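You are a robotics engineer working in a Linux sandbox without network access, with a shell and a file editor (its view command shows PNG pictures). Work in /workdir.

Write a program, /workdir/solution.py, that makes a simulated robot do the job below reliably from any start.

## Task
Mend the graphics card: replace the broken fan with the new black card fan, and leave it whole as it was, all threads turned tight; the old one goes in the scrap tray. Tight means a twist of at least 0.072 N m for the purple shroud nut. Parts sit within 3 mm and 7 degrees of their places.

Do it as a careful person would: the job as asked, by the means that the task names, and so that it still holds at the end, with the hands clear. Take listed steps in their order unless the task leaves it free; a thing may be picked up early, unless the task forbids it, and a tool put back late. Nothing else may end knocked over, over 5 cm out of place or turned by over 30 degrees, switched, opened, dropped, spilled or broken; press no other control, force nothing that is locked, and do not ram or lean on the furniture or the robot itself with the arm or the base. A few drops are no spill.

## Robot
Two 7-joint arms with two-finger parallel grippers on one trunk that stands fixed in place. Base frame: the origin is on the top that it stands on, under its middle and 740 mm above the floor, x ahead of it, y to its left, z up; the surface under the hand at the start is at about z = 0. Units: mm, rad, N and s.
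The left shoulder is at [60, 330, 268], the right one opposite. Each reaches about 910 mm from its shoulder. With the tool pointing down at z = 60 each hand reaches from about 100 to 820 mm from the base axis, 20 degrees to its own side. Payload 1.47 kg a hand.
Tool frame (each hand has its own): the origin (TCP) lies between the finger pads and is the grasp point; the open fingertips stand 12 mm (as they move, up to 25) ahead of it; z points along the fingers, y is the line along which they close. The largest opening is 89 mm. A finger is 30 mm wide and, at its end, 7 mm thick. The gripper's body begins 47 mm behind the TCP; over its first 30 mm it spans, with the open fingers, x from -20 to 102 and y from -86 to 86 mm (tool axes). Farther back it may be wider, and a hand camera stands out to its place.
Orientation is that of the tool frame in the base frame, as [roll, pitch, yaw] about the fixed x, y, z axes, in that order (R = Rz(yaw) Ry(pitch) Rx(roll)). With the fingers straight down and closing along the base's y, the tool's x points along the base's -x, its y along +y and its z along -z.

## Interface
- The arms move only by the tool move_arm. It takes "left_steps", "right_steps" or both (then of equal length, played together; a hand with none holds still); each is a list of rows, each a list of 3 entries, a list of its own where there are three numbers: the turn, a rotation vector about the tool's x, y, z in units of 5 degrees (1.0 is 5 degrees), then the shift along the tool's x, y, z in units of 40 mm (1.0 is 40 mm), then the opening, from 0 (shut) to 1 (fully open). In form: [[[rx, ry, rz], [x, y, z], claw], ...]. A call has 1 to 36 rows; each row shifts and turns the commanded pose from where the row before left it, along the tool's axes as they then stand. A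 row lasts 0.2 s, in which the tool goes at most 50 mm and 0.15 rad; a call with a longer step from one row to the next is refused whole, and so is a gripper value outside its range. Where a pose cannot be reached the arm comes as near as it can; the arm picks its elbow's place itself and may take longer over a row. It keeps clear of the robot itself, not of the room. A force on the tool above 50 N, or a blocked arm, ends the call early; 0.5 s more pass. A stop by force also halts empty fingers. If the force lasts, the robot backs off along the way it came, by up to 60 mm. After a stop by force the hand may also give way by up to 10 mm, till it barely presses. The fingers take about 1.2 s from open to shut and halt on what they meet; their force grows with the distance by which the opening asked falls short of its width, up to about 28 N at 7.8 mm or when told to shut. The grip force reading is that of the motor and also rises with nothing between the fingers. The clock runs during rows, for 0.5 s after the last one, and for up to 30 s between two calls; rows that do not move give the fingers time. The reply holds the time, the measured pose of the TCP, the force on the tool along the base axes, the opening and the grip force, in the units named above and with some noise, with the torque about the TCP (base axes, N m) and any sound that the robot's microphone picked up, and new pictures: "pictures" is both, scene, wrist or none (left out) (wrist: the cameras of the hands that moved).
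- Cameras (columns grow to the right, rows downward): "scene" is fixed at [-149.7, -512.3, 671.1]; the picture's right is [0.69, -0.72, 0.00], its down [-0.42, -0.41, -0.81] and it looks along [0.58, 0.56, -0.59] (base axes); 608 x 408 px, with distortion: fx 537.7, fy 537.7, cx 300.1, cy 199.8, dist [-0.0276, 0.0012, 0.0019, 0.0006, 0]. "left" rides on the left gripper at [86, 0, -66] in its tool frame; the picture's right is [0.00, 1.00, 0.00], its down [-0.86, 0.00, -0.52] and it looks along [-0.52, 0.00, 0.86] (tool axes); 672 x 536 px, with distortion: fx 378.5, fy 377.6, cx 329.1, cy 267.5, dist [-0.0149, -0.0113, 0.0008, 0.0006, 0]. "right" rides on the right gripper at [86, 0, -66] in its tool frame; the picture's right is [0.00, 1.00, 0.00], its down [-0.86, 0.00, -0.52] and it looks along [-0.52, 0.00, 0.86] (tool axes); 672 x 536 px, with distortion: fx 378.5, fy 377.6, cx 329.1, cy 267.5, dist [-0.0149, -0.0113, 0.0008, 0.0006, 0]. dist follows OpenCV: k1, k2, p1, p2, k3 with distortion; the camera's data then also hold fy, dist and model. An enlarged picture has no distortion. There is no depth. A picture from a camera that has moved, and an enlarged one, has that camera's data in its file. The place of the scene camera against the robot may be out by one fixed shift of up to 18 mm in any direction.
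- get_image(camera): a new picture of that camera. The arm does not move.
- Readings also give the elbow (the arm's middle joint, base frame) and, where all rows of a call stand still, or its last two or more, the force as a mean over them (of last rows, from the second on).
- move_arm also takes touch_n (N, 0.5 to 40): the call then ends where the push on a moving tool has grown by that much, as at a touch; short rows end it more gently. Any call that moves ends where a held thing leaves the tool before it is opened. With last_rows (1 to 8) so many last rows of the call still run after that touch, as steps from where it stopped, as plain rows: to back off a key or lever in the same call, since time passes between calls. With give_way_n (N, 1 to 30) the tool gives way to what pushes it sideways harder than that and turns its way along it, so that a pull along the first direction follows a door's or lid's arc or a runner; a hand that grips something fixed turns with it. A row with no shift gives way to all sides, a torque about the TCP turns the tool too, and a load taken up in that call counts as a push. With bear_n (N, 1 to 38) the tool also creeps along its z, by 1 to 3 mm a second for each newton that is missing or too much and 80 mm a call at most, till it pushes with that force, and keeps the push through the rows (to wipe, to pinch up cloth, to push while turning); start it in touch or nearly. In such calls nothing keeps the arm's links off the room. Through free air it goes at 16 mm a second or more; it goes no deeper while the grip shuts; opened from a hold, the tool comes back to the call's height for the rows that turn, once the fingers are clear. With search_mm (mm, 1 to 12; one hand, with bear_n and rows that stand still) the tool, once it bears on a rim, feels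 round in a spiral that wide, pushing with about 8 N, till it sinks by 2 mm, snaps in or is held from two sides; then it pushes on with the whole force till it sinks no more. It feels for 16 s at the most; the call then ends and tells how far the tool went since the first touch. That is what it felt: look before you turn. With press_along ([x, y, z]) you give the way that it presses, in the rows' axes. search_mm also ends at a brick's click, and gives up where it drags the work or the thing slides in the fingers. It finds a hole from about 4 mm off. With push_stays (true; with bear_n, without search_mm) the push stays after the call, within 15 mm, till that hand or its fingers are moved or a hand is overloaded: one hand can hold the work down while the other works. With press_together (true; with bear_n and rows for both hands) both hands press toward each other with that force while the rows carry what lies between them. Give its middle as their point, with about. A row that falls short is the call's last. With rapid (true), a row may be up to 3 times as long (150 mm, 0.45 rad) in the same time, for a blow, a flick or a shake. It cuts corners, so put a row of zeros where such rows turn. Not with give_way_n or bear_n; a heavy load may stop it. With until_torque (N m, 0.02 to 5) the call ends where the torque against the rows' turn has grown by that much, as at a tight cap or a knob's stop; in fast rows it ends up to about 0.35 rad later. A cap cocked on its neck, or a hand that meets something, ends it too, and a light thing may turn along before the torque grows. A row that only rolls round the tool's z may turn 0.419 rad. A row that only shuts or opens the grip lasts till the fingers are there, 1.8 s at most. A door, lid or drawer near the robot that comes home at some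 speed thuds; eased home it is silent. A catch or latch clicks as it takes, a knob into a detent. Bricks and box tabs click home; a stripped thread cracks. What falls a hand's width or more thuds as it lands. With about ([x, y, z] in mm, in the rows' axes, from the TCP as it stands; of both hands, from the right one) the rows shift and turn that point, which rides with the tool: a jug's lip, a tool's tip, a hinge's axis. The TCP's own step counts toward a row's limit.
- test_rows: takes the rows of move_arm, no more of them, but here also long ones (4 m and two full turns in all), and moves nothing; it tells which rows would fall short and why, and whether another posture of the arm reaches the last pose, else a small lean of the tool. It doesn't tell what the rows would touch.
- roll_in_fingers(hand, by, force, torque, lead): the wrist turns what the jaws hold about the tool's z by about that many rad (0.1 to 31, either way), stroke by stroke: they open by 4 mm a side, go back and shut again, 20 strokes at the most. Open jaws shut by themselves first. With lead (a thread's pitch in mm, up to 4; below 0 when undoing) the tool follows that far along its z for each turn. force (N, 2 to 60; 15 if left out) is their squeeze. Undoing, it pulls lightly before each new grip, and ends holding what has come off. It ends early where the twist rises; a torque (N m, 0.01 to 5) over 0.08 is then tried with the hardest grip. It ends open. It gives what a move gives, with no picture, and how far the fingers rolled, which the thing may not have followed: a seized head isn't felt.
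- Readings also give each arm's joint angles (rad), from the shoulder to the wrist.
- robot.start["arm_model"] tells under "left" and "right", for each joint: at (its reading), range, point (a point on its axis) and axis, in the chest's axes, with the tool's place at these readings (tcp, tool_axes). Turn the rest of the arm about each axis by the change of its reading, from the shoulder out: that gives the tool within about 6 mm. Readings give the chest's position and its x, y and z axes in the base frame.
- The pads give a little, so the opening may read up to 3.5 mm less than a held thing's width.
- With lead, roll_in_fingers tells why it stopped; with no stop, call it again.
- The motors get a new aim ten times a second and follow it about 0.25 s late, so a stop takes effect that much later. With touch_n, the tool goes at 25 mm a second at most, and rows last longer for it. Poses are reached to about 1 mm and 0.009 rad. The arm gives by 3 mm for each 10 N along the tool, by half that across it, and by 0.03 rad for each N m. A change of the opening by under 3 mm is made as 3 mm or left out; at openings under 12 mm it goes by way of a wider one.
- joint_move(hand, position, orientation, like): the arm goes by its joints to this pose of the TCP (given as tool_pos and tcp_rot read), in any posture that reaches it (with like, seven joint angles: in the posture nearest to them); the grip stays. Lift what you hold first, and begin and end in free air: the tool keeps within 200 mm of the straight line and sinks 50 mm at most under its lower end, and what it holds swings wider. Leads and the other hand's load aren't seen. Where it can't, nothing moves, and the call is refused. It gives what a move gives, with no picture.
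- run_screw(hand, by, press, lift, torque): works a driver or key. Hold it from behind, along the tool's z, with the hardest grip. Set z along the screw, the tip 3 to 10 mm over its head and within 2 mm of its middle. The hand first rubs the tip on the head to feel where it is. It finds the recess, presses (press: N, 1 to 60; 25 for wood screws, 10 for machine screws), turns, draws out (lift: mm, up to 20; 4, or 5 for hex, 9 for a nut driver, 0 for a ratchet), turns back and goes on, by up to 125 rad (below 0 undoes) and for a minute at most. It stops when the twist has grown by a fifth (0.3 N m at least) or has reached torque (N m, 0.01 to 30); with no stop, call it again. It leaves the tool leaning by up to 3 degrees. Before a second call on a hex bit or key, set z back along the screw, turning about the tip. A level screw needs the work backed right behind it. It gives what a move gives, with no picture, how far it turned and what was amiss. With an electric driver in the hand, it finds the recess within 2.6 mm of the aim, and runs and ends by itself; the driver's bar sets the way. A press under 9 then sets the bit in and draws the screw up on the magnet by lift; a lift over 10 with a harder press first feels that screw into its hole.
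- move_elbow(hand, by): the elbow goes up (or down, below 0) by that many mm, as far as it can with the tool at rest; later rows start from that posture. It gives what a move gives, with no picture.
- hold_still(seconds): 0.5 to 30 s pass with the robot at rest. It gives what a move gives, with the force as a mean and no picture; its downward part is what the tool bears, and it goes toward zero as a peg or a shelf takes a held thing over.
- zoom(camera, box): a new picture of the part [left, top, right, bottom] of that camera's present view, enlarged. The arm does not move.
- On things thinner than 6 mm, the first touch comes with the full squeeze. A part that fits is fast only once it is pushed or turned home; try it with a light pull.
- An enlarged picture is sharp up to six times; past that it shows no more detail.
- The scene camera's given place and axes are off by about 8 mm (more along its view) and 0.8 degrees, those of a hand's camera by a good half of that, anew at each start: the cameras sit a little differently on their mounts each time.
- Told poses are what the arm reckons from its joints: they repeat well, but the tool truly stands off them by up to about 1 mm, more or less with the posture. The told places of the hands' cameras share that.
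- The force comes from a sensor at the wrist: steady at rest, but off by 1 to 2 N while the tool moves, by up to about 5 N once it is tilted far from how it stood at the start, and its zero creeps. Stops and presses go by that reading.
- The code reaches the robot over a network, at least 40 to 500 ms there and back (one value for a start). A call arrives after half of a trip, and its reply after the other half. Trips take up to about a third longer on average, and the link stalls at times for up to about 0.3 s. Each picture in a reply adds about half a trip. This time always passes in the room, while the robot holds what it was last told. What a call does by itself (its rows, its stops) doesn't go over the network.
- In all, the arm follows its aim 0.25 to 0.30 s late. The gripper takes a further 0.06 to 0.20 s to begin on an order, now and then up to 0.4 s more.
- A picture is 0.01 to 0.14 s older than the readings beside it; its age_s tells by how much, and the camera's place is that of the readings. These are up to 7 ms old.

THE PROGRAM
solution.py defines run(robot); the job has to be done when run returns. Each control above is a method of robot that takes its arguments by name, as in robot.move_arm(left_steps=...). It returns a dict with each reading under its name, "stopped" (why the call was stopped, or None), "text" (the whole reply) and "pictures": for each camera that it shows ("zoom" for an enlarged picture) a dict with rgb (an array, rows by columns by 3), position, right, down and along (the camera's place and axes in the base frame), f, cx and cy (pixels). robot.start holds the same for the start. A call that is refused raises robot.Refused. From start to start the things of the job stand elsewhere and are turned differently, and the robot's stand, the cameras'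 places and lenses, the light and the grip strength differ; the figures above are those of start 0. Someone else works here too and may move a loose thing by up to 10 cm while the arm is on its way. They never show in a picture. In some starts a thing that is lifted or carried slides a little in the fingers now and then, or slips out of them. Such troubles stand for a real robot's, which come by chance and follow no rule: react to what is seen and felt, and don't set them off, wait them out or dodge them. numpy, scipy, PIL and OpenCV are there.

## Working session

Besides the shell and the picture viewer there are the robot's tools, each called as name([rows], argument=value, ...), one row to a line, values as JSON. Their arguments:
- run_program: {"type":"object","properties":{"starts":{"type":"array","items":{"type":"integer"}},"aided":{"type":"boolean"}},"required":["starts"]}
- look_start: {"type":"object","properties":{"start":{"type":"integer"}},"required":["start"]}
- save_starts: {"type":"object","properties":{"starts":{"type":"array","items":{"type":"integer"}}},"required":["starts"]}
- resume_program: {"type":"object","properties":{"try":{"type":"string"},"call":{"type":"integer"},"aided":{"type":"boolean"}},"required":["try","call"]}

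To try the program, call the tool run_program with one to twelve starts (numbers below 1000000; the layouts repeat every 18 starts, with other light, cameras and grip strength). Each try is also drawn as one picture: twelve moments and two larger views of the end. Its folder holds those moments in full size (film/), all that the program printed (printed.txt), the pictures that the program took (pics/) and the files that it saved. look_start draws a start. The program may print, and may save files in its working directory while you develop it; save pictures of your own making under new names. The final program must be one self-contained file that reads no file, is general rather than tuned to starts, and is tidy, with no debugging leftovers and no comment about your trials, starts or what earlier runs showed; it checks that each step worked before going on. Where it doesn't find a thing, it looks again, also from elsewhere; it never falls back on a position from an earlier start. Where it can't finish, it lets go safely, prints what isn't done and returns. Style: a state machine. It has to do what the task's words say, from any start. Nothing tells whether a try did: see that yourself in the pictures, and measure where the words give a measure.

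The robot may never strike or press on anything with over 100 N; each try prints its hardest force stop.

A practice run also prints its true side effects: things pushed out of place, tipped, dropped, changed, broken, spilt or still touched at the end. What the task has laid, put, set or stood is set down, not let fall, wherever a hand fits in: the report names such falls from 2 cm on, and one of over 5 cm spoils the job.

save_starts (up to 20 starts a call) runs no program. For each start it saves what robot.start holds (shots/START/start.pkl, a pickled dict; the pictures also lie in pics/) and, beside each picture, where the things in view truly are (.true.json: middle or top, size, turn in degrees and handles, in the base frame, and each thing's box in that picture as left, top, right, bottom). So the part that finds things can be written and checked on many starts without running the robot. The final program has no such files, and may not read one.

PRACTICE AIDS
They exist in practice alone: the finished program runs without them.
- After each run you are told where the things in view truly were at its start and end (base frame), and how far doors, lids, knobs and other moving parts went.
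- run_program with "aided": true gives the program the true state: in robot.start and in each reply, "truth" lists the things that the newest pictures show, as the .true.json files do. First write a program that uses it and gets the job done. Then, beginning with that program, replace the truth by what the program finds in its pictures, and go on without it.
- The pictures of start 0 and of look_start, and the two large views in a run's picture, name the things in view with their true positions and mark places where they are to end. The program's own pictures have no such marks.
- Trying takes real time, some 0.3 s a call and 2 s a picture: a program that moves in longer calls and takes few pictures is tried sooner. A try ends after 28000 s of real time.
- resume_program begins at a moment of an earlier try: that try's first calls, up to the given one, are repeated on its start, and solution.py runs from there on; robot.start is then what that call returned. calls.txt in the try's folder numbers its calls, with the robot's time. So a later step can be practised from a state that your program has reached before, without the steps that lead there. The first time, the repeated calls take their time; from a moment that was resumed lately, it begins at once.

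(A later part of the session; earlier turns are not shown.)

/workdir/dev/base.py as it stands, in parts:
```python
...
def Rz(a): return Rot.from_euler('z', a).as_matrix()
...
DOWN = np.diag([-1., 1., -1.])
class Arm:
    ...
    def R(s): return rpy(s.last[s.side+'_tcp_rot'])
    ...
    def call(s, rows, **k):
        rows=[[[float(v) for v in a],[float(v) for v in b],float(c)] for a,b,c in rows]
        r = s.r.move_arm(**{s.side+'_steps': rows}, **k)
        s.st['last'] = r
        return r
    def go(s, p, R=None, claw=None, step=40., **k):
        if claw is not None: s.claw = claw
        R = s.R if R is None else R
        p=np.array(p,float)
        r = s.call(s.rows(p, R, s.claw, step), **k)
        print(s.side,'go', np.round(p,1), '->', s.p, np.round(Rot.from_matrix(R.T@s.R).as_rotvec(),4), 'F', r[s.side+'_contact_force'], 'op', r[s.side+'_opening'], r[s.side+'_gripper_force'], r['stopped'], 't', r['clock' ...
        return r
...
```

```bash
cd /workdir; d=runs/005_start0; head -30 $d/printed.txt | cut -c1-900; ls $d/pics
```

```text
roll_in_fingers {'hand': 'right', 'by': -31, 'lead': -1.0} 
    clock: 190.7 | right_tool_pos: [351.3, -176.3, 75.9] | right_tcp_rot: [-3.141, 0.007, -2.274] | right_contact_force: [0.1, 0.1, -0.3] | right_mean force: [0.03, -0.04, -0.4] | right_moment: [-0.01, 0.02, 0.0] | right_opening: 24.8 | right_gripper_force: 0.1 | fingers rolled: -16.581 | strokes: 6
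{'stopped': None, 'clock': 190.7, 'left_tool_pos': [380.3, 249.6, 299.6], 'left_tcp_rot': [3.141, 0.0, 3.141], 'left_contact_force': [-0.1, 0.2, -0.2], 'left_mean force': [-0.06, 0.2, -0.14], 'left_moment': [-0.03, -0.03, 0.0], 'left_opening': 88.8, 'left_gripper_force': 0.0, 'left_joint angles': [0.541, -0.527, -0.234, 2.309, -0.119, 1.347, -2.777], 'left_elbow': [-21.9, 394.0, 547.0], 'right_tool_pos': [351.3, -176.3, 75.9], 'right_tcp_rot': [-3.141, 0.007, -2.274], 'right_contact_force': [0.1, 0.1, -0.3], 'right_mean force': [0.03, -0.04, -0.4], 'right_moment': [-0.01, 0.02, 0.0], 'right_opening': 24.8, 'right_gripper_force': 0.1, 'right_joint angles': [1.6, -0.426, -1.194, 2.705, -0.635, 0.698, -3.058], 'right_elbow': [112.0, -431.8, 542.9], 'chest position': [-0.0, 0.1, 267.9], 'chest axes': [[1.0, 0.0, 0.0], [0.0, 1.0, 0.0], [0.0, 0.0, 1.0]], 'fingers rolled': -16.581, 'strokes': 6
    T purple shroud nut [309.0, -24.0, 52.0] -90.0 0 [45.0, 58.0]
    T purple shroud nut [351.0, -24.0, 52.0] -90.0 0 [45.0, 58.0]
    T purple shroud nut [309.0, -176.0, 52.0] -90.0 0 [45.0, 58.0]
    T purple shroud nut [351.0, -176.0, 54.0] 138.0 0 [48.0, 61.0]
roll_in_fingers {'hand': 'right', 'by': -31, 'lead': -1.0} 
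    clock: 263.4 | right_tool_pos: [350.8, -177.2, 82.7] | right_tcp_rot: [3.133, 0.003, -2.271] | right_contact_force: [-0.1, -0.3, 0.1] | right_moment: [0.05, -0.02, 0.0] | right_opening: 16.0 | right_gripper_force: 27.5 | fingers rolled: -15.708 | strokes: 6 | stopped: it has come off its thread and is still held
    T purple shroud nut [309.0, -24.0, 52.0] -90.0 0 [45.0, 58.0]
    T purple shroud nut [351.0, -24.0, 52.0] -90.0 0 [45.0, 58.0]
    T purple shroud nut [309.0, -176.0, 52.0] -90.0 0 [45.0, 58.0]
    T purple shroud nut [352.0, -176.0, 61.0] -42.0 0 [54.0, 67.0]
clock: 265.1 | right_tool_pos: [351.0, -178.1, 112.9] | right_tcp_rot: [3.133, 0.003, -2.271] | right_contact_force: [-0.1, -0.1, 0.1] | right_moment: [0.01, -0.02, 0.0] | right_opening: 16.0 | right_gripper_force: 27.8 | right joints allow a turn about the tool's z of: [6.283, -0.349]
    T purple shroud nut [309.0, -24.0, 52.0] -90.0 0 [45.0, 58.0]
    T purple shroud nut [351.0, -24.0, 52.0] -90.0 0 [45.0, 58.0]
    T purple shroud nut [309.0, -176.0, 52.0] -90.0 0 [45.0, 58.0]
    T purple shroud nut [352.0, -177.0, 91.0] -42.0 0 [84.0, 97.0]
clock: 266.5 | right_tool_pos: [351.0, -178.1, 112.6] | right_tcp_rot: [3.133, 0.003, -2.271] | right_contact_force: [-0.1, -0.1, 0.0] | right_mean force: [-0.05, -0.06, 0.05] | right_moment: [0.02, -0.03, -0.01] | right_opening: 16.0 | right_gripper_force: 28.1 | right joints allow a turn about the tool's z of: [6.283, -0.349]
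clock: 267.5 | right_tool_pos: [351.0, -178.1, 112.6] | right_tcp_rot: [3.133, 0.003, -2.271] | right_contact_force: [-0.1, 0.1, 0.1] | right_mean force: [-0.08, -0.07, 0.09] | right_moment: [-0.01, -0.01, -0.01] | right_opening: 16.0 | right_gripper_force: 27.9 | right joints allow a turn about the tool's z of: [6.283, -0.349]
clock: 268.4 | right_tool_pos: [351.0, -178.1, 112.6] | right_tcp_rot: [3.133, 0.003, -2.271] | right_contact_force: [-0.1, -0.2, 0.1] | right_mean force: [-0.06, -0.05, 0.13] | right_moment: [0.03, -0.01, -0.01] | right_opening: 16.0 | right_gripper_force: 27.4 | right joints allow a turn about the tool's z of: [6.283, -0.349]
0.2 [ 351.  -177.9  112.7] [0.  0.2 0.1] [3.133, 0.003, -2.271]
0.2 [ 350.5 -177.2  112.6] [-0.5  0.7 -0.1] [3.133, 0.003, -2.271]
0.2 [ 350.6 -177.3  112.6] [ 0.1 -0.1  0. ] [3.133, 0.003, -2.271]
-0.2 [ 350.6 -177.3  112.6] [0. 0. 0.] [3.133, 0.003, -2.271]
-0.2 [ 350.6 -177.3  112.6] [0. 0. 0.] [3.133, 0.003, -2.271]
0.5 [ 350.6 -177.3  112.6] [0. 0. 0.] [3.133, 0.003, -2.271]
0.5 [ 350.6 -177.3  112.6] [0. 0. 0.] [3.133, 0.003, -2.271]
-0.5 [ 350.6 -177.3  112.6] [0. 0. 0.] [3.133, 0.003, -2.271]
-0.5 [ 350.6 -177.3  112.6] [0. 0. 0.] [3.133, 0.003, -2.271]
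079_scene.json
079_scene.png
082_right.json
082_right.png
085_right.json
085_right.png
087_right.json
087_right.png
088_zoom.json
088_zoom.png
```

```bash
cd /workdir; cat > tmp/mont.py <<'E'
import sys
from PIL import Image, ImageDraw
def mont(fs,out,cols=3,scale=1.0):
    ims=[Image.open(f).convert('RGB') for f in fs]
    w=int(max(i.width for i in ims)*scale);h=int(max(i.height for i in ims)*scale)
    rows=(len(ims)+cols-1)//cols
    W=Image.new('RGB',(w*min(cols,len(ims)),h*rows))
    for k,i in enumerate(ims):
        i=i.resize((int(i.width*scale),int(i.height*scale)),Image.LANCZOS)
        ImageDraw.Draw(i).text((4,4),'/'.join(fs[k].split('/')[-3::2]),fill=(255,255,0))
        W.paste(i,((k%cols)*w,(k//cols)*h))
    W.save(out)
if __name__=='__main__':
    mont(sys.argv[4:],sys.argv[1],int(sys.argv[2]),float(sys.argv[3]))
E
d=runs/005_start0/pics; python3 tmp/mont.py tmp/m.png 2 1 $d/082_right.png $d/085_right.png $d/087_right.png $d/088_zoom.png
```

```text
(no output)
```

View /workdir/tmp/m.png

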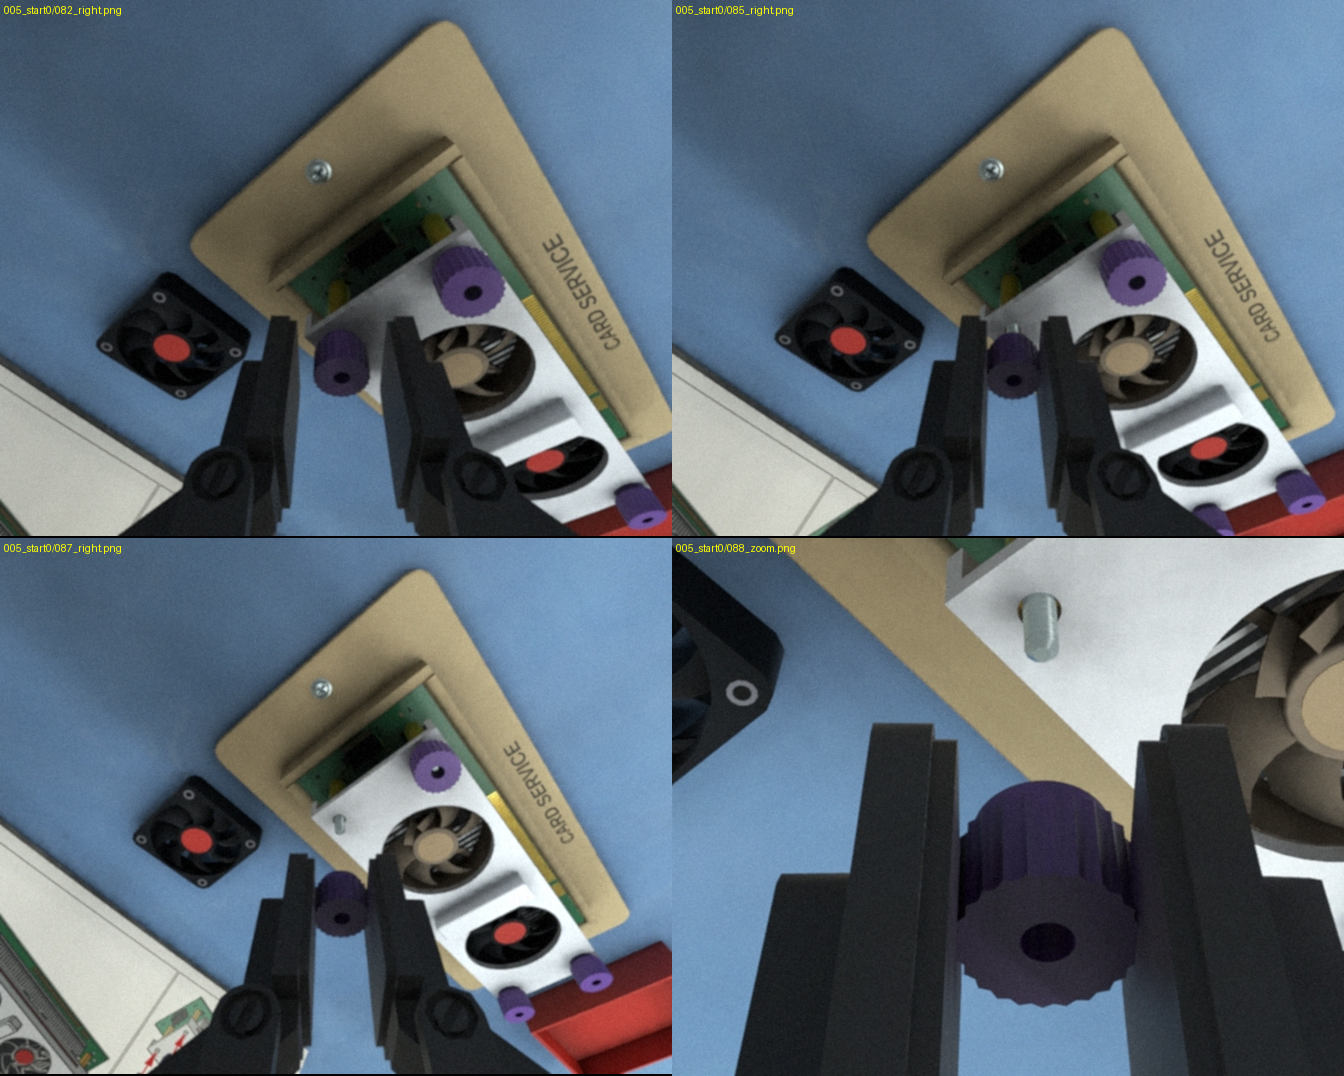

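```bash
cd /workdir; cat dev/base.py > solution.py; cat >> solution.py <<'E'

def run(robot):
    st={'last':robot.start}
    A=Arm(robot,'right',st); L=Arm(robot,'left',st)
    L.go([380,250,300],DOWN)
    p=A.p; R=A.R
    cmd=[p.copy(),R.copy()]
    def mv(t,Rt,step,pad=0,**k):
        p0,R0=cmd
        t=np.array(t,float)
        rv=Rot.from_matrix(R0.T@Rt).as_rotvec()
        n=int(max(1,np.ceil(np.linalg.norm(t-p0)/step),np.ceil(np.linalg.norm(rv)/.14)))
        rows=[[list(rv/n/np.radians(5)),list((R0@Rot.from_rotvec(rv*i/n).as_matrix()).T@(t-p0)/n/40),0.3] for i in range(n)]+[[[0,0,0],[0,0,0],.3]]*pad
        r=A.call(rows,**k)
        cmd[0]=t;cmd[1]=Rt
        print(t,step,pad,k,'err',np.round(A.p-t,1),np.round(Rot.from_matrix(Rt.T@A.R).as_rotvec(),3),r['right_joint angles'],r['clock'])
    for k in range(3):
        mv([300,-100,150],DOWN,40)
        mv([300,-100,150],DOWN,40,3)
        for z in (140,130,125,122,120,119,118,117,116,115): mv([300,-100,z],DOWN,40)
        mv([300,-100,100],DOWN,1.5)
        mv([300,-100,90],DOWN,1.5,touch_n=5)
        mv([300,-100,93],DOWN,3)
        mv([300,-100,90],DOWN,3)
        mv([300,-100,93],DOWN,3)
        mv([300,-100,90],DOWN,3)
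        mv([200+k*50,-200,150],Rz(k*.5)@DOWN,40)
    for k in range(10): mv([300,-200+.3*k,150],Rz(1)@DOWN,40)
    print(robot.test_rows(right_steps=[[[0,0,0],[0,0,2],1],[[0,0,0],[4,0,0],1],[[0,0,0],[4,0,0],1]]))
E
```

```text
(no output)
```

run_program(starts=[0], aided=true)

```text
start 0: the program ran to its end; ended at 80 s after 69 calls; force stops 0; side effects: none; picture: runs/006_start0/film.png
truly, at the start (base frame, mm): black card fan middle [330.0, -64.0, 36.0], turned -90.0 degrees; black card fan middle [430.0, -196.0, 6.0], turned 92.0 degrees; white fan shroud middle [330.0, -100.0, 45.0], turned -90.0 degrees; purple shroud nut middle [309.0, -24.0, 52.0], turned -90.0 degrees; purple shroud nut middle [351.0, -24.0, 52.0], turned -90.0 degrees; purple shroud nut middle [309.0, -176.0, 52.0], turned -90.0 degrees; purple shroud nut middle [351.0, -176.0, 52.0], turned -90.0 degrees; broken fan middle [330.0, -136.0, 36.0], turned -90.0 degrees; scrap tray top [315.0, 130.0, 4.0], turned -90.0 degrees; scrap tray middle [315.0, 130.0, 12.0], turned -90.0 degrees; twin fan card middle [330.0, -100.0, 34.0], turned -90.0 degrees; graphics card leaflet middle [610.0, -208.0, 133.0], turned -95.0 degrees; blue controller card middle [390.0, 363.0, 36.0], turned -90.0 degrees; yellow backup module middle [280.0, 345.0, 20.0], turned -90.0 degrees
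truly, at the end (base frame, mm): black card fan middle [330.0, -64.0, 36.0], turned -90.0 degrees; black card fan middle [430.0, -196.0, 6.0], turned 92.0 degrees; white fan shroud middle [330.0, -100.0, 45.0], turned -90.0 degrees; purple shroud nut middle [309.0, -24.0, 52.0], turned -90.0 degrees; purple shroud nut middle [351.0, -24.0, 52.0], turned -90.0 degrees; purple shroud nut middle [309.0, -176.0, 52.0], turned -90.0 degrees; purple shroud nut middle [351.0, -176.0, 52.0], turned -90.0 degrees; broken fan middle [330.0, -136.0, 36.0], turned -90.0 degrees; scrap tray top [315.0, 130.0, 4.0], turned -90.0 degrees; twin fan card middle [330.0, -100.0, 34.0], turned -90.0 degrees; blue controller card middle [390.0, 363.0, 36.0], turned -90.0 degrees; graphics card leaflet middle [610.0, -208.0, 133.0], turned -95.0 degrees; yellow backup module middle [280.0, 345.0, 20.0], turned -90.0 degrees; scrap tray middle [315.0, 130.0, 12.0], turned -90.0 degrees; black cage fan middle [290.0, 415.0, 22.0], turned -90.0 degrees; white air filter middle [365.0, 460.0, 35.0], turned -90.0 degrees
0 rad; another posture of the arm reaches the last pose)', 'right hand would fall short': 'row 2, 3 (row 2: joint 2, 7 at its end (1 is at the shoulder); short by 37.0 mm and 0.0 rad; another posture of the arm reaches the last pose)', 'truth': [{'name': 'black card fan', 'centre': [330.0, -64.0, 36.0], 'size': [50.0, 50.0, 12.0], 'yaw': -90.0, 'tilt': 0, 'foot_top_z': [30.0, 42.0]}, {'name': 'black card fan', 'centre': [430.0, -196.0, 6.0], 'size': [50.0, 50.0, 12.0], 'yaw': 92.0, 'tilt': 0, 'foot_top_z': [0.0, 12.0]}, {'name': 'white fan shroud', 'centre': [330.0, -100.0, 45.0], 'size': [168.0, 58.0, 20.0], 'yaw': -90.0, 'tilt': 0, 'foot_top_z': [35.0, 54.0]}, {'name': 'purple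 shroud nut', 'centre': [309.0, -24.0, 52.0], 'size': [16.0, 16.0, 13.0], 'yaw': -90.0, 'tilt': 0, 'foot_top_z': [45.0, 58.0]}, {'name': 'purple shroud nut', 'centre': [351.0, -24.0, 52.0], 'size': [16.0, 16.0, 13.0], 'yaw': -90.0, 'tilt': 0, 'foot_top_z': [45.0, 58.0]}, {'name': 'purple shroud nut', 'centre': [309.0, -176.0, 52.0], 'size': [16.0, 16.0, 13.0], 'yaw': -90.0, 'tilt': 0, 'foot_top_z': [45.0, 58.0]}, {'name': 'purple shroud nut', 'centre': [351.0, -176.0, 52.0], 'size': [16.0, 16.0, 13.0], 'yaw': -90.0, 'tilt': 0, 'foot_top_z': [45.0, 58.0]}, {'name': 'broken fan', 'centre': [330.0, -136.0, 36.0], 'size': [50.0, 50.0, 12.0], 'yaw': -90.0, 'tilt': 0, 'foot_top_z': [30.0, 42.0]}, {'name': 'scrap tray', 'top': [315.0, 130.0, 4.0], 'size': [114.0, 104.0], 'yaw': -90.0}, {'name': 'twin fan card', 'centre': [330.0, -100.0, 34.0], 'size': [180.0, 69.0, 40.0], 'yaw': -90.0, 'tilt': 0, 'foot_top_z': [14.0, 54.0]}, {'name': 'blue controller card', 'centre': [390.0, 363.0, 36.0], 'size': [14.0, 92.0, 62.0], 'yaw': -90.0, 'tilt': 3, 'foot_top_z': [5.0, 67.0]}, {'name': 'graphics card leaflet', 'centre': [610.0, -208.0, 133.0], 'size': [420.0, 193.0, 265.0], 'yaw': -95.0, 'tilt': 0, 'foot_top_z': [0.0, 265.0]}, {'name': 'yellow backup module', 'centre': [280.0, 345.0, 20.0], 'size': [30.0, 16.0, 40.0], 'yaw': -90.0, 'tilt': 0, 'foot_top_z': [0.0, 40.0]}, {'name': 'scrap tray', 'centre': [315.0, 130.0, 12.0], 'size': [120.0, 110.0, 24.0], 'yaw': -90.0, 'tilt': 0, 'foot_top_z': [0.0, 24.0]}, {'name': 'black cage fan', 'centre': [290.0, 415.0, 22.0], 'size': [40.0, 20.0, 44.0], 'yaw': -90.0, 'tilt': 0, 'foot_top_z': [0.0, 44.0]}, {'name': 'white air filter', 'centre': [365.0, 460.0, 35.0], 'size': [76.0, 5.0, 60.0], 'yaw': -90.0, 'tilt': 0, 'foot_top_z': [5.0, 65.0]}], 'pictures':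 {}}
```

```bash
cd /workdir; d=$(ls -d runs/*|tail -1); cat $d/printed.txt
```

```text
left go [380. 250. 300.] -> [380.3 249.9 300. ] [-0.0006 -0.      0.0006] F [-0.3, 0.1, 0.1] op 88.8 0.0 None t 2.5
[ 300. -100.  150.] 40 0 {} err [-0.4 -1.1  0.3] [ 0.001  0.002 -0.001] [1.497, -0.478, -0.724, 2.625, -0.389, 0.927, -2.068] 4.4
[ 300. -100.  150.] 40 3 {} err [ 0.5 -0.6  0.4] [-0.004  0.001 -0.   ] [1.497, -0.478, -0.726, 2.625, -0.389, 0.922, -2.07] 5.9
[ 300. -100.  140.] 40 0 {} err [-0.1 -0.8  0.8] [-0.004  0.001 -0.   ] [1.499, -0.457, -0.74, 2.642, -0.389, 0.885, -2.075] 6.8
[ 300. -100.  130.] 40 0 {} err [ 0.1 -0.5  0.8] [-0.004  0.001 -0.002] [1.506, -0.429, -0.754, 2.655, -0.386, 0.846, -2.082] 7.8
[ 300. -100.  125.] 40 0 {} err [ 0.1 -0.3  0.3] [-0.004  0.001 -0.002] [1.51, -0.414, -0.763, 2.662, -0.384, 0.824, -2.084] 8.7
[ 300. -100.  122.] 40 0 {} err [ 0.2 -0.3  0.4] [-0.004  0.001 -0.   ] [1.51, -0.407, -0.768, 2.667, -0.382, 0.81, -2.087] 9.6
[ 300. -100.  120.] 40 0 {} err [ 0.3 -0.5  0.3] [-0.004  0.001 -0.   ] [1.511, -0.401, -0.77, 2.669, -0.38, 0.803, -2.089] 10.5
[ 300. -100.  119.] 40 0 {} err [ 0.  -0.6  0.3] [-0.004  0.001 -0.   ] [1.511, -0.398, -0.771, 2.672, -0.38, 0.798, -2.089] 11.4
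[ 300. -100.  118.] 40 0 {} err [ 0.2 -0.5  0. ] [-0.004  0.001 -0.   ] [1.513, -0.394, -0.773, 2.672, -0.38, 0.794, -2.091] 12.3
[ 300. -100.  117.] 40 0 {} err [ 0.2 -0.5  1. ] [-0.004  0.001 -0.   ] [1.513, -0.394, -0.773, 2.672, -0.38, 0.794, -2.089] 13.2
[ 300. -100.  116.] 40 0 {} err [ 0.1 -0.7  1.1] [-0.004  0.001 -0.   ] [1.513, -0.391, -0.775, 2.674, -0.38, 0.789, -2.091] 14.1
[ 300. -100.  115.] 40 0 {} err [ 0.2 -0.7  0.8] [-0.004  0.001 -0.   ] [1.515, -0.387, -0.777, 2.676, -0.379, 0.785, -2.091] 15.0
[ 300. -100.  100.] 1.5 0 {} err [ 0.4 -0.3  0.9] [-0.006  0.001 -0.   ] [1.529, -0.339, -0.803, 2.693, -0.363, 0.719, -2.108] 17.7
[ 300. -100.   90.] 1.5 0 {'touch_n': 5} err [ 0.1 -0.1  0.8] [-0.004  0.001 -0.   ] [1.541, -0.302, -0.819, 2.704, -0.349, 0.677, -2.122] 19.9
[ 300. -100.   93.] 3 0 {} err [ 0.1 -0.3  0.4] [-0.006  0.001 -0.   ] [1.536, -0.312, -0.813, 2.702, -0.353, 0.688, -2.119] 20.8
[ 300. -100.   90.] 3 0 {} err [-0.1 -0.2  1.2] [-0.004  0.001 -0.   ] [1.539, -0.304, -0.817, 2.704, -0.349, 0.679, -2.121] 21.7
[ 300. -100.   93.] 3 0 {} err [-0.2 -0.2  0.6] [-0.006  0.001 -0.   ] [1.534, -0.314, -0.812, 2.702, -0.353, 0.688, -2.117] 22.6
[ 300. -100.   90.] 3 0 {} err [ 0.  -0.2  1.1] [-0.004  0.001 -0.002] [1.539, -0.304, -0.817, 2.704, -0.347, 0.677, -2.122] 23.5
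[ 200. -200.  150.] 40 0 {} err [-0.4 -0.5 -0.1] [-0.009 -0.003 -0.001] [1.21, -1.182, -0.48, 3.014, -0.461, 1.286, -1.993] 25.0
[ 300. -100.  150.] 40 0 {} err [ 0.8 -0.5  0.3] [0.001 0.004 0.   ] [1.489, -0.469, -0.717, 2.621, -0.379, 0.923, -2.079] 26.5
[ 300. -100.  150.] 40 3 {} err [ 0.4 -0.6  0.4] [-0.004  0.002  0.001] [1.485, -0.475, -0.716, 2.627, -0.382, 0.918, -2.077] 28.0
[ 300. -100.  140.] 40 0 {} err [-0.1 -0.5  1. ] [-0.004  0.002  0.001] [1.489, -0.454, -0.728, 2.642, -0.38, 0.883, -2.08] 29.0
[ 300. -100.  130.] 40 0 {} err [ 0.  -0.8  1. ] [-0.004  0.002  0.001] [1.492, -0.428, -0.742, 2.656, -0.379, 0.845, -2.087] 29.9
[ 300. -100.  125.] 40 0 {} err [ 0.2 -0.8  0.2] [-0.004  0.002  0.001] [1.496, -0.41, -0.75, 2.663, -0.375, 0.822, -2.091] 30.8
[ 300. -100.  122.] 40 0 {} err [ 0.5 -0.3  1.1] [-0.004  0.002  0.001] [1.497, -0.403, -0.754, 2.667, -0.374, 0.812, -2.094] 31.8
[ 300. -100.  120.] 40 0 {} err [ 0.3 -0.6  0.8] [-0.004  0.002  0.001] [1.499, -0.398, -0.757, 2.669, -0.374, 0.803, -2.094] 32.8
[ 300. -100.  119.] 40 0 {} err [ 0.3 -0.6  0.9] [-0.004  0.002  0.001] [1.499, -0.394, -0.759, 2.67, -0.374, 0.798, -2.096] 33.7
[ 300. -100.  118.] 40 0 {} err [ 0.4 -0.5  0.7] [-0.004  0.002  0.001] [1.501, -0.391, -0.761, 2.672, -0.372, 0.794, -2.096] 34.6
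[ 300. -100.  117.] 40 0 {} err [ 0.4 -0.7  0.6] [-0.004  0.002  0.001] [1.501, -0.387, -0.763, 2.674, -0.372, 0.789, -2.098] 35.5
[ 300. -100.  116.] 40 0 {} err [ 0.5 -0.5  0.5] [-0.004  0.002  0.001] [1.501, -0.386, -0.764, 2.676, -0.37, 0.784, -2.098] 36.5
[ 300. -100.  115.] 40 0 {} err [ 0.3 -0.9  0.3] [-0.004  0.002  0.001] [1.503, -0.382, -0.766, 2.677, -0.37, 0.78, -2.1] 37.4
[ 300. -100.  100.] 1.5 0 {} err [ 0.  -0.5  0.5] [-0.004  0.002  0.001] [1.517, -0.333, -0.789, 2.695, -0.354, 0.717, -2.115] 40.1
[ 300. -100.   90.] 1.5 0 {'touch_n': 5} err [ 0.  -1.1  1.1] [-0.004  0.002  0.001] [1.525, -0.302, -0.805, 2.705, -0.342, 0.675, -2.128] 42.2
[ 300. -100.   93.] 3 0 {} err [ 0.4 -0.2  1.6] [-0.005  0.002 -0.002] [1.522, -0.311, -0.799, 2.7, -0.346, 0.689, -2.124] 43.1
[ 300. -100.   90.] 3 0 {} err [ 0.7 -0.4  1.4] [-0.004  0.002  0.001] [1.525, -0.298, -0.805, 2.704, -0.339, 0.677, -2.129] 44.1
[ 300. -100.   93.] 3 0 {} err [ 0.4 -0.3  0.6] [-0.005  0.002 -0.002] [1.522, -0.309, -0.799, 2.702, -0.344, 0.686, -2.126] 45.0
[ 300. -100.   90.] 3 0 {} err [ 0.4 -0.4  1.5] [-0.004  0.002  0.001] [1.525, -0.3, -0.803, 2.704, -0.34, 0.677, -2.129] 45.9
[ 250. -200.  150.] 40 0 {} err [ 0.4 -0.8  1.3] [-0.004 -0.     0.002] [1.264, -1.012, -0.668, 2.896, -0.592, 1.21, -2.539] 47.5
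[ 300. -100.  150.] 40 0 {} err [0.8 0.7 1.7] [0.004 0.002 0.004] [1.487, -0.464, -0.71, 2.616, -0.375, 0.927, -2.073] 49.0
[ 300. -100.  150.] 40 3 {} err [ 0.2 -0.5  0.6] [-0.001  0.002  0.   ] [1.484, -0.469, -0.709, 2.623, -0.379, 0.922, -2.075] 50.5
[ 300. -100.  140.] 40 0 {} err [ 0.3 -0.3  1.3] [0.002 0.002 0.   ] [1.487, -0.447, -0.723, 2.637, -0.377, 0.887, -2.08] 51.5
[ 300. -100.  130.] 40 0 {} err [-0.3 -0.7  0.9] [-0.001  0.002  0.   ] [1.489, -0.422, -0.735, 2.655, -0.375, 0.846, -2.086] 52.4
[ 300. -100.  125.] 40 0 {} err [ 0.3 -0.4  0.5] [0.002 0.002 0.002] [1.494, -0.405, -0.744, 2.66, -0.372, 0.826, -2.089] 53.3
[ 300. -100.  122.] 40 0 {} err [ 0.4 -0.3  1.3] [-0.001  0.002  0.   ] [1.494, -0.398, -0.747, 2.663, -0.37, 0.815, -2.093] 54.2
[ 300. -100.  120.] 40 0 {} err [ 0.4 -0.2  1.1] [0.002 0.002 0.   ] [1.496, -0.393, -0.75, 2.665, -0.37, 0.806, -2.094] 55.1
[ 300. -100.  119.] 40 0 {} err [ 0.1 -0.6  1.2] [0.002 0.002 0.   ] [1.497, -0.389, -0.752, 2.667, -0.368, 0.801, -2.094] 56.0
[ 300. -100.  118.] 40 0 {} err [ 0.4 -0.5  0.9] [0.002 0.002 0.   ] [1.497, -0.386, -0.754, 2.669, -0.368, 0.798, -2.096] 57.0
[ 300. -100.  117.] 40 0 {} err [ 0.3 -0.3  0.9] [0.002 0.002 0.   ] [1.497, -0.382, -0.756, 2.67, -0.368, 0.792, -2.096] 57.9
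[ 300. -100.  116.] 40 0 {} err [ 0.2 -0.2  0.7] [0.002 0.002 0.   ] [1.499, -0.38, -0.757, 2.672, -0.367, 0.789, -2.098] 58.8
[ 300. -100.  115.] 40 0 {} err [ 0.3 -0.2  0.8] [-0.001  0.002  0.   ] [1.499, -0.377, -0.759, 2.674, -0.367, 0.784, -2.098] 59.7
[ 300. -100.  100.] 1.5 0 {} err [ 0.  -0.5  1.1] [0.002 0.002 0.   ] [1.511, -0.33, -0.78, 2.691, -0.353, 0.723, -2.114] 62.4
[ 300. -100.   90.] 1.5 0 {'touch_n': 5} err [ 0.2 -0.5  1.1] [0.002 0.002 0.002] [1.524, -0.295, -0.798, 2.702, -0.337, 0.679, -2.128] 64.5
[ 300. -100.   93.] 3 0 {} err [ 0.3 -0.3  1.2] [-0.001 -0.     0.   ] [1.518, -0.305, -0.791, 2.698, -0.342, 0.691, -2.122] 65.5
[ 300. -100.   90.] 3 0 {} err [ 0.4 -0.2  0.8] [0.002 0.002 0.002] [1.522, -0.293, -0.798, 2.7, -0.335, 0.679, -2.128] 66.4
[ 300. -100.   93.] 3 0 {} err [ 0.3 -0.2  1.2] [-0.001 -0.     0.   ] [1.517, -0.305, -0.791, 2.698, -0.34, 0.691, -2.124] 67.3
[ 300. -100.   90.] 3 0 {} err [ 0.4 -0.4  0.9] [0.002 0.002 0.002] [1.522, -0.293, -0.796, 2.7, -0.335, 0.679, -2.129] 68.2
[ 300. -200.  150.] 40 0 {} err [-0.2 -1.   1.3] [-0.004 -0.007  0.001] [1.403, -0.932, -0.878, 2.768, -0.724, 1.189, -3.044] 70.5
[ 300. -200.  150.] 40 0 {} err [-0.2 -0.6  0.9] [-0.002 -0.004  0.005] [1.405, -0.927, -0.878, 2.766, -0.723, 1.187, -3.04] 71.4
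[ 300.  -199.7  150. ] 40 0 {} err [-0.4 -0.5  0.6] [-0.004 -0.002  0.003] [1.424, -0.941, -0.89, 2.765, -0.737, 1.201, -3.028] 72.3
[ 300.  -199.4  150. ] 40 0 {} err [-0.1  0.3  0.7] [-0.004 -0.005  0.004] [1.457, -0.969, -0.915, 2.759, -0.764, 1.222, -3.0] 73.2
[ 300.  -199.1  150. ] 40 0 {} err [ 0.2 -0.4  0.7] [-0.004 -0.003  0.004] [1.482, -0.991, -0.932, 2.756, -0.785, 1.243, -2.981] 74.1
[ 300.  -198.8  150. ] 40 0 {} err [ 0.2 -0.7  0.8] [-0.004 -0.003  0.004] [1.494, -1.005, -0.939, 2.752, -0.796, 1.255, -2.972] 75.1
[ 300.  -198.5  150. ] 40 0 {} err [-0.6 -0.2  0.8] [-0.002 -0.003  0.004] [1.494, -1.005, -0.937, 2.754, -0.794, 1.253, -2.969] 76.0
[ 300.  -198.2  150. ] 40 0 {} err [0.1 0.2 0.9] [-0.004 -0.003  0.004] [1.497, -1.002, -0.939, 2.752, -0.794, 1.251, -2.969] 76.9
[ 300.  -197.9  150. ] 40 0 {} err [ 0.1 -0.2  0.8] [-0.002 -0.003  0.004] [1.497, -1.002, -0.939, 2.752, -0.796, 1.251, -2.969] 77.8
[ 300.  -197.6  150. ] 40 0 {} err [ 0.1 -0.5  0.8] [-0.002 -0.003  0.004] [1.497, -1.002, -0.939, 2.752, -0.796, 1.251, -2.969] 78.7
[ 300.  -197.3  150. ] 40 0 {} err [-0.5  0.   0.9] [-0.002 -0.003  0.004] [1.51, -1.011, -0.946, 2.751, -0.803, 1.26, -2.958] 79.6
{'stopped': None, 'text': 'right hand would fall short: row 2, 3 (row 2: joint 2, 7 at its end (1 is at the shoulder); short by 37.0 mm and 0.0 rad; another posture of the arm reaches the last pose)', 'right hand would fall short': 'row 2, 3 (row 2: joint 2, 7 at its end (1 is at the shoulder); short by 37.0 mm and 0.0 rad; another posture of the arm reaches the last pose)', 'truth': [{'name': 'black card fan', 'centre': [330.0, -64.0, 36.0], 'size': [50.0, 50.0, 12.0], 'yaw': -90.0, 'tilt': 0, 'foot_top_z': [30.0, 42.0]}, {'name': 'black card fan', 'centre': [430.0, -196.0, 6.0], 'size': [50.0,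 50.0, 12.0], 'yaw': 92.0, 'tilt': 0, 'foot_top_z': [0.0, 12.0]}, {'name': 'white fan shroud', 'centre': [330.0, -100.0, 45.0], 'size': [168.0, 58.0, 20.0], 'yaw': -90.0, 'tilt': 0, 'foot_top_z': [35.0, 54.0]}, {'name': 'purple shroud nut', 'centre': [309.0, -24.0, 52.0], 'size': [16.0, 16.0, 13.0], 'yaw': -90.0, 'tilt': 0, 'foot_top_z': [45.0, 58.0]}, {'name': 'purple shroud nut', 'centre': [351.0, -24.0, 52.0], 'size': [16.0, 16.0, 13.0], 'yaw': -90.0, 'tilt': 0, 'foot_top_z': [45.0, 58.0]}, {'name': 'purple shroud nut', 'centre': [309.0, -176.0, 52.0], 'size': [16.0, 16.0, 13.0], 'yaw': -90.0, 'tilt': 0, 'foot_top_z': [45.0, 58.0]}, {'name': 'purple shroud nut', 'centre': [351.0, -176.0, 52.0], 'size': [16.0, 16.0, 13.0], 'yaw': -90.0, 'tilt': 0, 'foot_top_z': [45.0, 58.0]}, {'name': 'broken fan', 'centre': [330.0, -136.0, 36.0], 'size': [50.0, 50.0, 12.0], 'yaw': -90.0, 'tilt': 0, 'foot_top_z': [30.0, 42.0]}, {'name': 'scrap tray', 'top': [315.0, 130.0, 4.0], 'size': [114.0, 104.0], 'yaw': -90.0}, {'name': 'twin fan card', 'centre': [330.0, -100.0, 34.0], 'size': [180.0, 69.0, 40.0], 'yaw': -90.0, 'tilt': 0, 'foot_top_z': [14.0, 54.0]}, {'name': 'blue controller card', 'centre': [390.0, 363.0, 36.0], 'size': [14.0, 92.0, 62.0], 'yaw': -90.0, 'tilt': 3, 'foot_top_z': [5.0, 67.0]}, {'name': 'graphics card leaflet', 'centre': [610.0, -208.0, 133.0], 'size': [420.0, 193.0, 265.0], 'yaw': -95.0, 'tilt': 0, 'foot_top_z': [0.0, 265.0]}, {'name': 'yellow backup module', 'centre': [280.0, 345.0, 20.0], 'size': [30.0, 16.0, 40.0], 'yaw': -90.0, 'tilt': 0, 'foot_top_z': [0.0, 40.0]}, {'name': 'scrap tray', 'centre': [315.0, 130.0, 12.0], 'size': [120.0, 110.0, 24.0], 'yaw': -90.0, 'tilt': 0, 'foot_top_z': [0.0, 24.0]}, {'name': 'black cage fan', 'centre': [290.0, 415.0, 22.0],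 'size': [40.0, 20.0, 44.0], 'yaw': -90.0, 'tilt': 0, 'foot_top_z': [0.0, 44.0]}, {'name': 'white air filter', 'centre': [365.0, 460.0, 35.0], 'size': [76.0, 5.0, 60.0], 'yaw': -90.0, 'tilt': 0, 'foot_top_z': [5.0, 65.0]}], 'pictures': {}}
```

```bash
cd /workdir; cat > dev/base.py <<'E'
import numpy as np, cv2, pickle
from scipy.spatial.transform import Rotation as Rot

def rpy(r): return Rot.from_euler('xyz', r).as_matrix()
def Rz(a): return Rot.from_euler('z', a).as_matrix()
def Ry(a): return Rot.from_euler('y', a).as_matrix()
DOWN = np.diag([-1., 1., -1.])
def brief(r, side):
    other = 'left' if side=='right' else 'right'
    return ' | '.join(l for l in r['text'].split('\n') if not l.startswith(other) and not l.startswith('chest') and 'elbow' not in l).replace(side+'_','')
def tru(r, key):
    for t in r.get('truth', []):
        if key in t['name'] and 'centre' in t: print('    T', t['name'], t['centre'], t['yaw'], t['tilt'], t['foot_top_z'])

class Arm:
    def __init__(s, robot, side, st):
        s.r, s.side, s.st = robot, side, st
        s.claw = min(1, st['last'][side+'_opening']/89)
        s.sync()
    def sync(s): s.cp, s.cR = s.p, s.R
    @property
    def last(s): return s.st['last']
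    @property
    def p(s): return np.array(s.last[s.side+'_tool_pos'], float)
    @property
    def R(s): return rpy(s.last[s.side+'_tcp_rot'])
    def rows(s, p, R, claw, step=40., turn=0.14):
        p0, R0 = s.cp, s.cR
        rv = Rot.from_matrix(R0.T@R).as_rotvec()
        n = int(max(1, np.ceil(np.linalg.norm(p-p0)/step), np.ceil(np.linalg.norm(rv)/turn)))
        out = []
        for i in range(n):
            Ri = R0@Rot.from_rotvec(rv*i/n).as_matrix()
            out.append([list(rv/n/np.radians(5)), list(Ri.T@(p-p0)/n/40), claw])
        return out
    def call(s, rows, **k):
        rows=[[[float(v) for v in a],[float(v) for v in b],float(c)] for a,b,c in rows]
        r = s.r.move_arm(**{s.side+'_steps': rows}, **k)
        s.st['last'] = r
        return r
    def go(s, p, R=None, claw=None, step=40., pad=0, turn=.14, **k):
        if claw is not None: s.claw = claw
        R = s.cR if R is None else R
        p=np.array(p,float)
        r = s.call(s.rows(p, R, s.claw, step, turn)+[[[0,0,0],[0,0,0],s.claw]]*pad, **k)
        if r['stopped'] or 'bear_n' in k:
            if 'bear_n' in k: s.sync()
            else:
                d=p-s.cp; n=np.linalg.norm(d)
                s.cp=s.cp+d*np.dot(s.p-s.cp,d)/max(n*n,1e-9); s.cR=R if 'until_torque' not in k else s.R
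        else: s.cp, s.cR = p, R
        print(s.side,'go', np.round(p,1), k, '->', s.p, np.round(Rot.from_matrix(R.T@s.R).as_rotvec(),3), 'F', r.get(s.side+'_mean force',r[s.side+'_contact_force']), r[s.side+'_moment'], 'op', r[s.side+'_opening'], r[s.side+'_gripper_force'], r['stopped'], 't', r['clock'])
        return r
    def grip(s, mm):
        s.claw=mm/89
        r=s.call([[[0,0,0],[0,0,0],s.claw]])
        print('grip',mm,brief(r,s.side)); return r
    def do(s, name, **k):
        r = getattr(s.r, name)(**k)
        s.st['last'] = r
        if name!='hold_still': s.sync()
        print(name, k, '\n   ', brief(r, s.side))
        return r
E
cat dev/base.py > solution.py; cat >> solution.py <<'E'

def run(robot):
    st={'last':robot.start}
    A=Arm(robot,'right',st); L=Arm(robot,'left',st)
    L.go([380,250,300],DOWN)
    A.go([330,-150,120],DOWN,pad=3)
    out=[]
    rng=np.random.default_rng(0)
    p=np.array([330,-150,120.])
    for k in range(24):
        d=np.array([0,.3*k,0]) if k<12 else np.array([*rng.normal(0,2,2),0])
        A.go(p+d,DOWN)
        z=robot.zoom(camera='right',box=[230,180,430,340])['pictures']['zoom']
        out.append((p+d,A.p,A.R,z))
    pickle.dump(out,open('steps.pkl','wb'))
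E
```

```text
(no output)
```

run_program(starts=[0])

```text
start 0: the program ran to its end; ended at 34 s after 50 calls; force stops 0; side effects: none; picture: runs/007_start0/film.png
truly, at the start (base frame, mm): black card fan middle [330.0, -64.0, 36.0], turned -90.0 degrees; black card fan middle [430.0, -196.0, 6.0], turned 92.0 degrees; white fan shroud middle [330.0, -100.0, 45.0], turned -90.0 degrees; purple shroud nut middle [309.0, -24.0, 52.0], turned -90.0 degrees; purple shroud nut middle [351.0, -24.0, 52.0], turned -90.0 degrees; purple shroud nut middle [309.0, -176.0, 52.0], turned -90.0 degrees; purple shroud nut middle [351.0, -176.0, 52.0], turned -90.0 degrees; broken fan middle [330.0, -136.0, 36.0], turned -90.0 degrees; scrap tray top [315.0, 130.0, 4.0], turned -90.0 degrees; scrap tray middle [315.0, 130.0, 12.0], turned -90.0 degrees; twin fan card middle [330.0, -100.0, 34.0], turned -90.0 degrees; graphics card leaflet middle [610.0, -208.0, 133.0], turned -95.0 degrees; blue controller card middle [390.0, 363.0, 36.0], turned -90.0 degrees; yellow backup module middle [280.0, 345.0, 20.0], turned -90.0 degrees
truly, at the end (base frame, mm): black card fan middle [330.0, -64.0, 36.0], turned -90.0 degrees; black card fan middle [430.0, -196.0, 6.0], turned 92.0 degrees; white fan shroud middle [330.0, -100.0, 45.0], turned -90.0 degrees; purple shroud nut middle [309.0, -24.0, 52.0], turned -90.0 degrees; purple shroud nut middle [351.0, -24.0, 52.0], turned -90.0 degrees; purple shroud nut middle [309.0, -176.0, 52.0], turned -90.0 degrees; purple shroud nut middle [351.0, -176.0, 52.0], turned -90.0 degrees; broken fan middle [330.0, -136.0, 36.0], turned -90.0 degrees; scrap tray top [315.0, 130.0, 4.0], turned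 -90.0 degrees; twin fan card middle [330.0, -100.0, 34.0], turned -90.0 degrees; blue controller card middle [390.0, 363.0, 36.0], turned -90.0 degrees; graphics card leaflet middle [610.0, -208.0, 133.0], turned -95.0 degrees; scrap tray middle [315.0, 130.0, 12.0], turned -90.0 degrees; yellow backup module middle [280.0, 345.0, 20.0], turned -90.0 degrees; black cage fan middle [290.0, 415.0, 22.0], turned -90.0 degrees; white air filter middle [365.0, 460.0, 35.0], turned -90.0 degrees
] op 88.8 0.1 None t 13.1
right go [ 330.  -147.9  120. ] {} -> [ 330.  -147.7  120.9] [ 0.001 -0.002 -0.002] F [0.0, -0.1, -0.1] [0.01, 0.0, 0.0] op 88.8 0.0 None t 14.3
right go [ 330.  -147.6  120. ] {} -> [ 329.9 -147.8  120.9] [ 0.001 -0.002 -0.002] F [0.0, -0.2, -0.2] [0.04, 0.0, 0.0] op 88.8 0.0 None t 15.5
right go [ 330.  -147.3  120. ] {} -> [ 329.9 -147.8  120.9] [ 0.001 -0.002 -0.002] F [-0.1, -0.3, -0.1] [0.04, -0.01, 0.01] op 88.8 0.0 None t 16.7
right go [ 330. -147.  120.] {} -> [ 329.9 -147.8  120.9] [ 0.001 -0.002 -0.002] F [0.0, -0.2, -0.2] [0.02, 0.0, 0.01] op 88.8 0.0 None t 17.9
right go [ 330.  -146.7  120. ] {} -> [ 330.  -146.8  120.9] [ 0.001 -0.002 -0.002] F [0.2, -0.4, 0.3] [0.05, 0.02, 0.01] op 88.8 0.0 None t 19.1
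right go [ 330.3 -150.3  120. ] {} -> [ 330.1 -150.3  120.7] [ 0.001 -0.    -0.002] F [0.0, 0.0, 0.0] [0.0, 0.0, 0.01] op 88.8 0.0 None t 20.3
right go [ 331.3 -149.8  120. ] {} -> [ 331.3 -149.5  120.7] [ 0.001 -0.002 -0.002] F [0.1, 0.0, -0.1] [-0.01, 0.01, 0.0] op 88.8 0.1 None t 21.6
right go [ 328.9 -149.3  120. ] {} -> [ 329.  -149.6  120.5] [ 0.001 -0.002 -0.002] F [0.1, -0.1, 0.0] [0.02, 0.03, 0.0] op 88.8 0.1 None t 22.7
right go [ 332.6 -148.1  120. ] {} -> [ 332.9 -148.4  120.5] [0.001 0.    0.   ] F [-0.1, -0.2, -0.1] [0.03, 0.0, 0.0] op 88.8 0.1 None t 23.9
right go [ 328.6 -152.5  120. ] {} -> [ 328.9 -152.6  120.3] [ 0.001 -0.    -0.002] F [0.0, -0.1, -0.3] [0.01, 0.01, 0.0] op 88.8 0.0 None t 25.1
right go [ 328.8 -149.9  120. ] {} -> [ 328.7 -150.3  120.5] [ 0.001 -0.002 -0.002] F [0.1, 0.0, 0.0] [-0.01, 0.02, 0.0] op 88.8 0.2 None t 26.3
right go [ 325.3 -150.4  120. ] {} -> [ 325.5 -150.5  120.3] [ 0.001 -0.002 -0.002] F [0.2, -0.1, -0.1] [0.01, 0.03, 0.01] op 88.8 0.1 None t 27.5
right go [ 327.5 -151.5  120. ] {} -> [ 327.5 -151.3  120.3] [ 0.001 -0.    -0.002] F [-0.1, 0.2, -0.2] [-0.03, -0.01, 0.01] op 88.8 0.1 None t 28.7
right go [ 328.9 -150.6  120. ] {} -> [ 329.3 -151.4  120.4] [ 0.001 -0.002 -0.002] F [-0.1, 0.0, -0.1] [-0.01, 0.0, 0.0] op 88.8 0.0 None t 29.9
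right go [ 330.8 -147.9  120. ] {} -> [ 331.2 -147.6  120.4] [ 0.001 -0.002 -0.002] F [0.0, -0.2, 0.1] [0.03, 0.01, 0.0] op 88.8 0.1 None t 31.1
right go [ 329.7 -147.3  120. ] {} -> [ 330.1 -147.4  120.4] [ 0.001 -0.002 -0.002] F [0.0, -0.2, 0.1] [0.02, 0.0, 0.01] op 88.8 0.0 None t 32.3
right go [ 328.7 -149.3  120. ] {} -> [ 329.1 -149.7  120.2] [ 0.001 -0.    -0.002] F [0.1, -0.1, -0.1] [0.02, 0.03, 0.0] op 88.8 0.1 None t 33.5
```

```bash
cd /workdir; d=$(ls -d runs/*|tail -1); ls $d; cat > tmp/st.py <<E
import pickle,numpy as np,cv2
o=pickle.load(open('$d/steps.pkl','rb'))
def ray(z,u,v): return z['along']+z['right']*(u-z['cx'])/z['f']+z['down']*(v-z['cy'])/z['f']
for c,p,R,z in o:
    im=z['rgb'].astype(float)
    m=((im[...,0]>im[...,1]*1.15)&(im[...,2]>im[...,1]*1.4)).astype(np.uint8)
    m=cv2.morphologyEx(m,cv2.MORPH_OPEN,np.ones((3,3)))
    n,l,s,ce=cv2.connectedComponentsWithStats(m)
    k=1+np.argmax(s[1:,4]); u,v=ce[k]
    d=ray(z,u,v); told=z['position']+d*(52-z['position'][2])/d[2]
    z0=o[0][3]
    d=ray(z0,u,v); pos=z0['position']+c-o[0][0]; cm=pos+d*(52-pos[2])/d[2]
    print(np.round(c-o[0][0],2),np.round(p-o[0][0],1),'px',round(u,1),round(v,1),'by told',np.round(told[:2],2),'by cmd',np.round(cm[:2],2))
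E
python3 tmp/st.py
```

```text
calls.txt
film
film.png
pics
printed.txt
solution.py
steps.pkl
[0. 0. 0.] [-0.3 -0.6  1. ] px 134.8 168.4 by told [ 308.65 -174.18] by cmd [ 308.65 -174.18]
[0.  0.3 0. ] [-0.3 -0.6  0.9] px 134.8 168.5 by told [ 308.65 -174.19] by cmd [ 308.66 -173.88]
[0.  0.6 0. ] [1.1 0.1 0.9] px 127.8 162.0 by told [ 308.83 -174.19] by cmd [ 307.82 -174.34]
[0.  0.9 0. ] [-0.3  0.7  0.6] px 121.7 168.5 by told [ 308.92 -174.26] by cmd [ 308.67 -174.82]
[0.  1.2 0. ] [-0.2  0.7  0.7] px 121.5 168.1 by told [ 308.88 -174.27] by cmd [ 308.61 -174.54]
[0.  1.5 0. ] [-0.2  0.7  0.7] px 121.6 168.0 by told [ 308.89 -174.26] by cmd [ 308.61 -174.23]
[0.  1.8 0. ] [-0.2  0.7  0.7] px 121.7 167.9 by told [ 308.87 -174.24] by cmd [ 308.6  -173.92]
[0.  2.1 0. ] [0.  2.3 0.9] px 108.4 166.9 by told [ 308.89 -174.63] by cmd [ 308.46 -175.17]
[0.  2.4 0. ] [-0.1  2.2  0.9] px 108.5 167.8 by told [ 308.9  -174.61] by cmd [ 308.58 -174.87]
[0.  2.7 0. ] [-0.1  2.2  0.9] px 108.8 167.7 by told [ 308.89 -174.58] by cmd [ 308.57 -174.54]
[0. 3. 0.] [-0.1  2.2  0.9] px 108.5 167.8 by told [ 308.89 -174.62] by cmd [ 308.58 -174.27]
[0.  3.3 0. ] [0.  3.2 0.9] px 102.2 166.5 by told [ 308.7  -174.56] by cmd [ 308.41 -174.69]
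[ 0.25 -0.26  0.  ] [ 0.1 -0.3  0.7] px 132.7 165.4 by told [ 308.87 -174.38] by cmd [ 308.52 -174.66]
[1.28 0.21 0.  ] [1.3 0.5 0.7] px 125.5 157.3 by told [ 308.95 -174.42] by cmd [ 308.5  -174.94]
[-1.07  0.72  0.  ] [-1.   0.4  0.5] px 126.4 176.5 by told [ 308.74 -174.3 ] by cmd [ 308.64 -174.54]
[2.61 1.89 0.  ] [2.9 1.6 0.5] px 111.0 144.9 by told [ 308.64 -174.4 ] by cmd [ 308.24 -174.82]
[-1.41 -2.53  0.  ] [-1.1 -2.6  0.3] px 154.7 179.8 by told [ 309.28 -174.03] by cmd [ 308.73 -174.47]
[-1.25  0.08  0.  ] [-1.3 -0.3  0.5] px 134.4 182.1 by told [ 308.92 -174.27] by cmd [ 309.2  -174.29]
[-4.65 -0.44  0.  ] [-4.5 -0.5  0.3] px 136.8 206.1 by told [ 309.23 -174.16] by cmd [ 308.99 -174.77]
[-2.49 -1.46  0.  ] [-2.5 -1.3  0.3] px 141.8 188.6 by told [ 308.99 -174.28] by cmd [ 308.81 -175.02]
[-1.09 -0.63  0.  ] [-0.7 -1.4  0.4] px 140.9 177.2 by told [ 309.12 -174.25] by cmd [ 308.71 -174.18]
[0.82 2.09 0.  ] [1.2 2.4 0.4] px 108.0 158.6 by told [ 308.65 -174.7 ] by cmd [ 308.21 -175.14]
[-0.26  2.73  0.  ] [0.1 2.6 0.4] px 104.0 168.8 by told [ 308.75 -174.42] by cmd [ 308.46 -175.09]
[-1.33  0.7   0.  ] [-0.9  0.3  0.2] px 127.5 177.9 by told [ 308.89 -174.17] by cmd [ 308.56 -174.44]
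```

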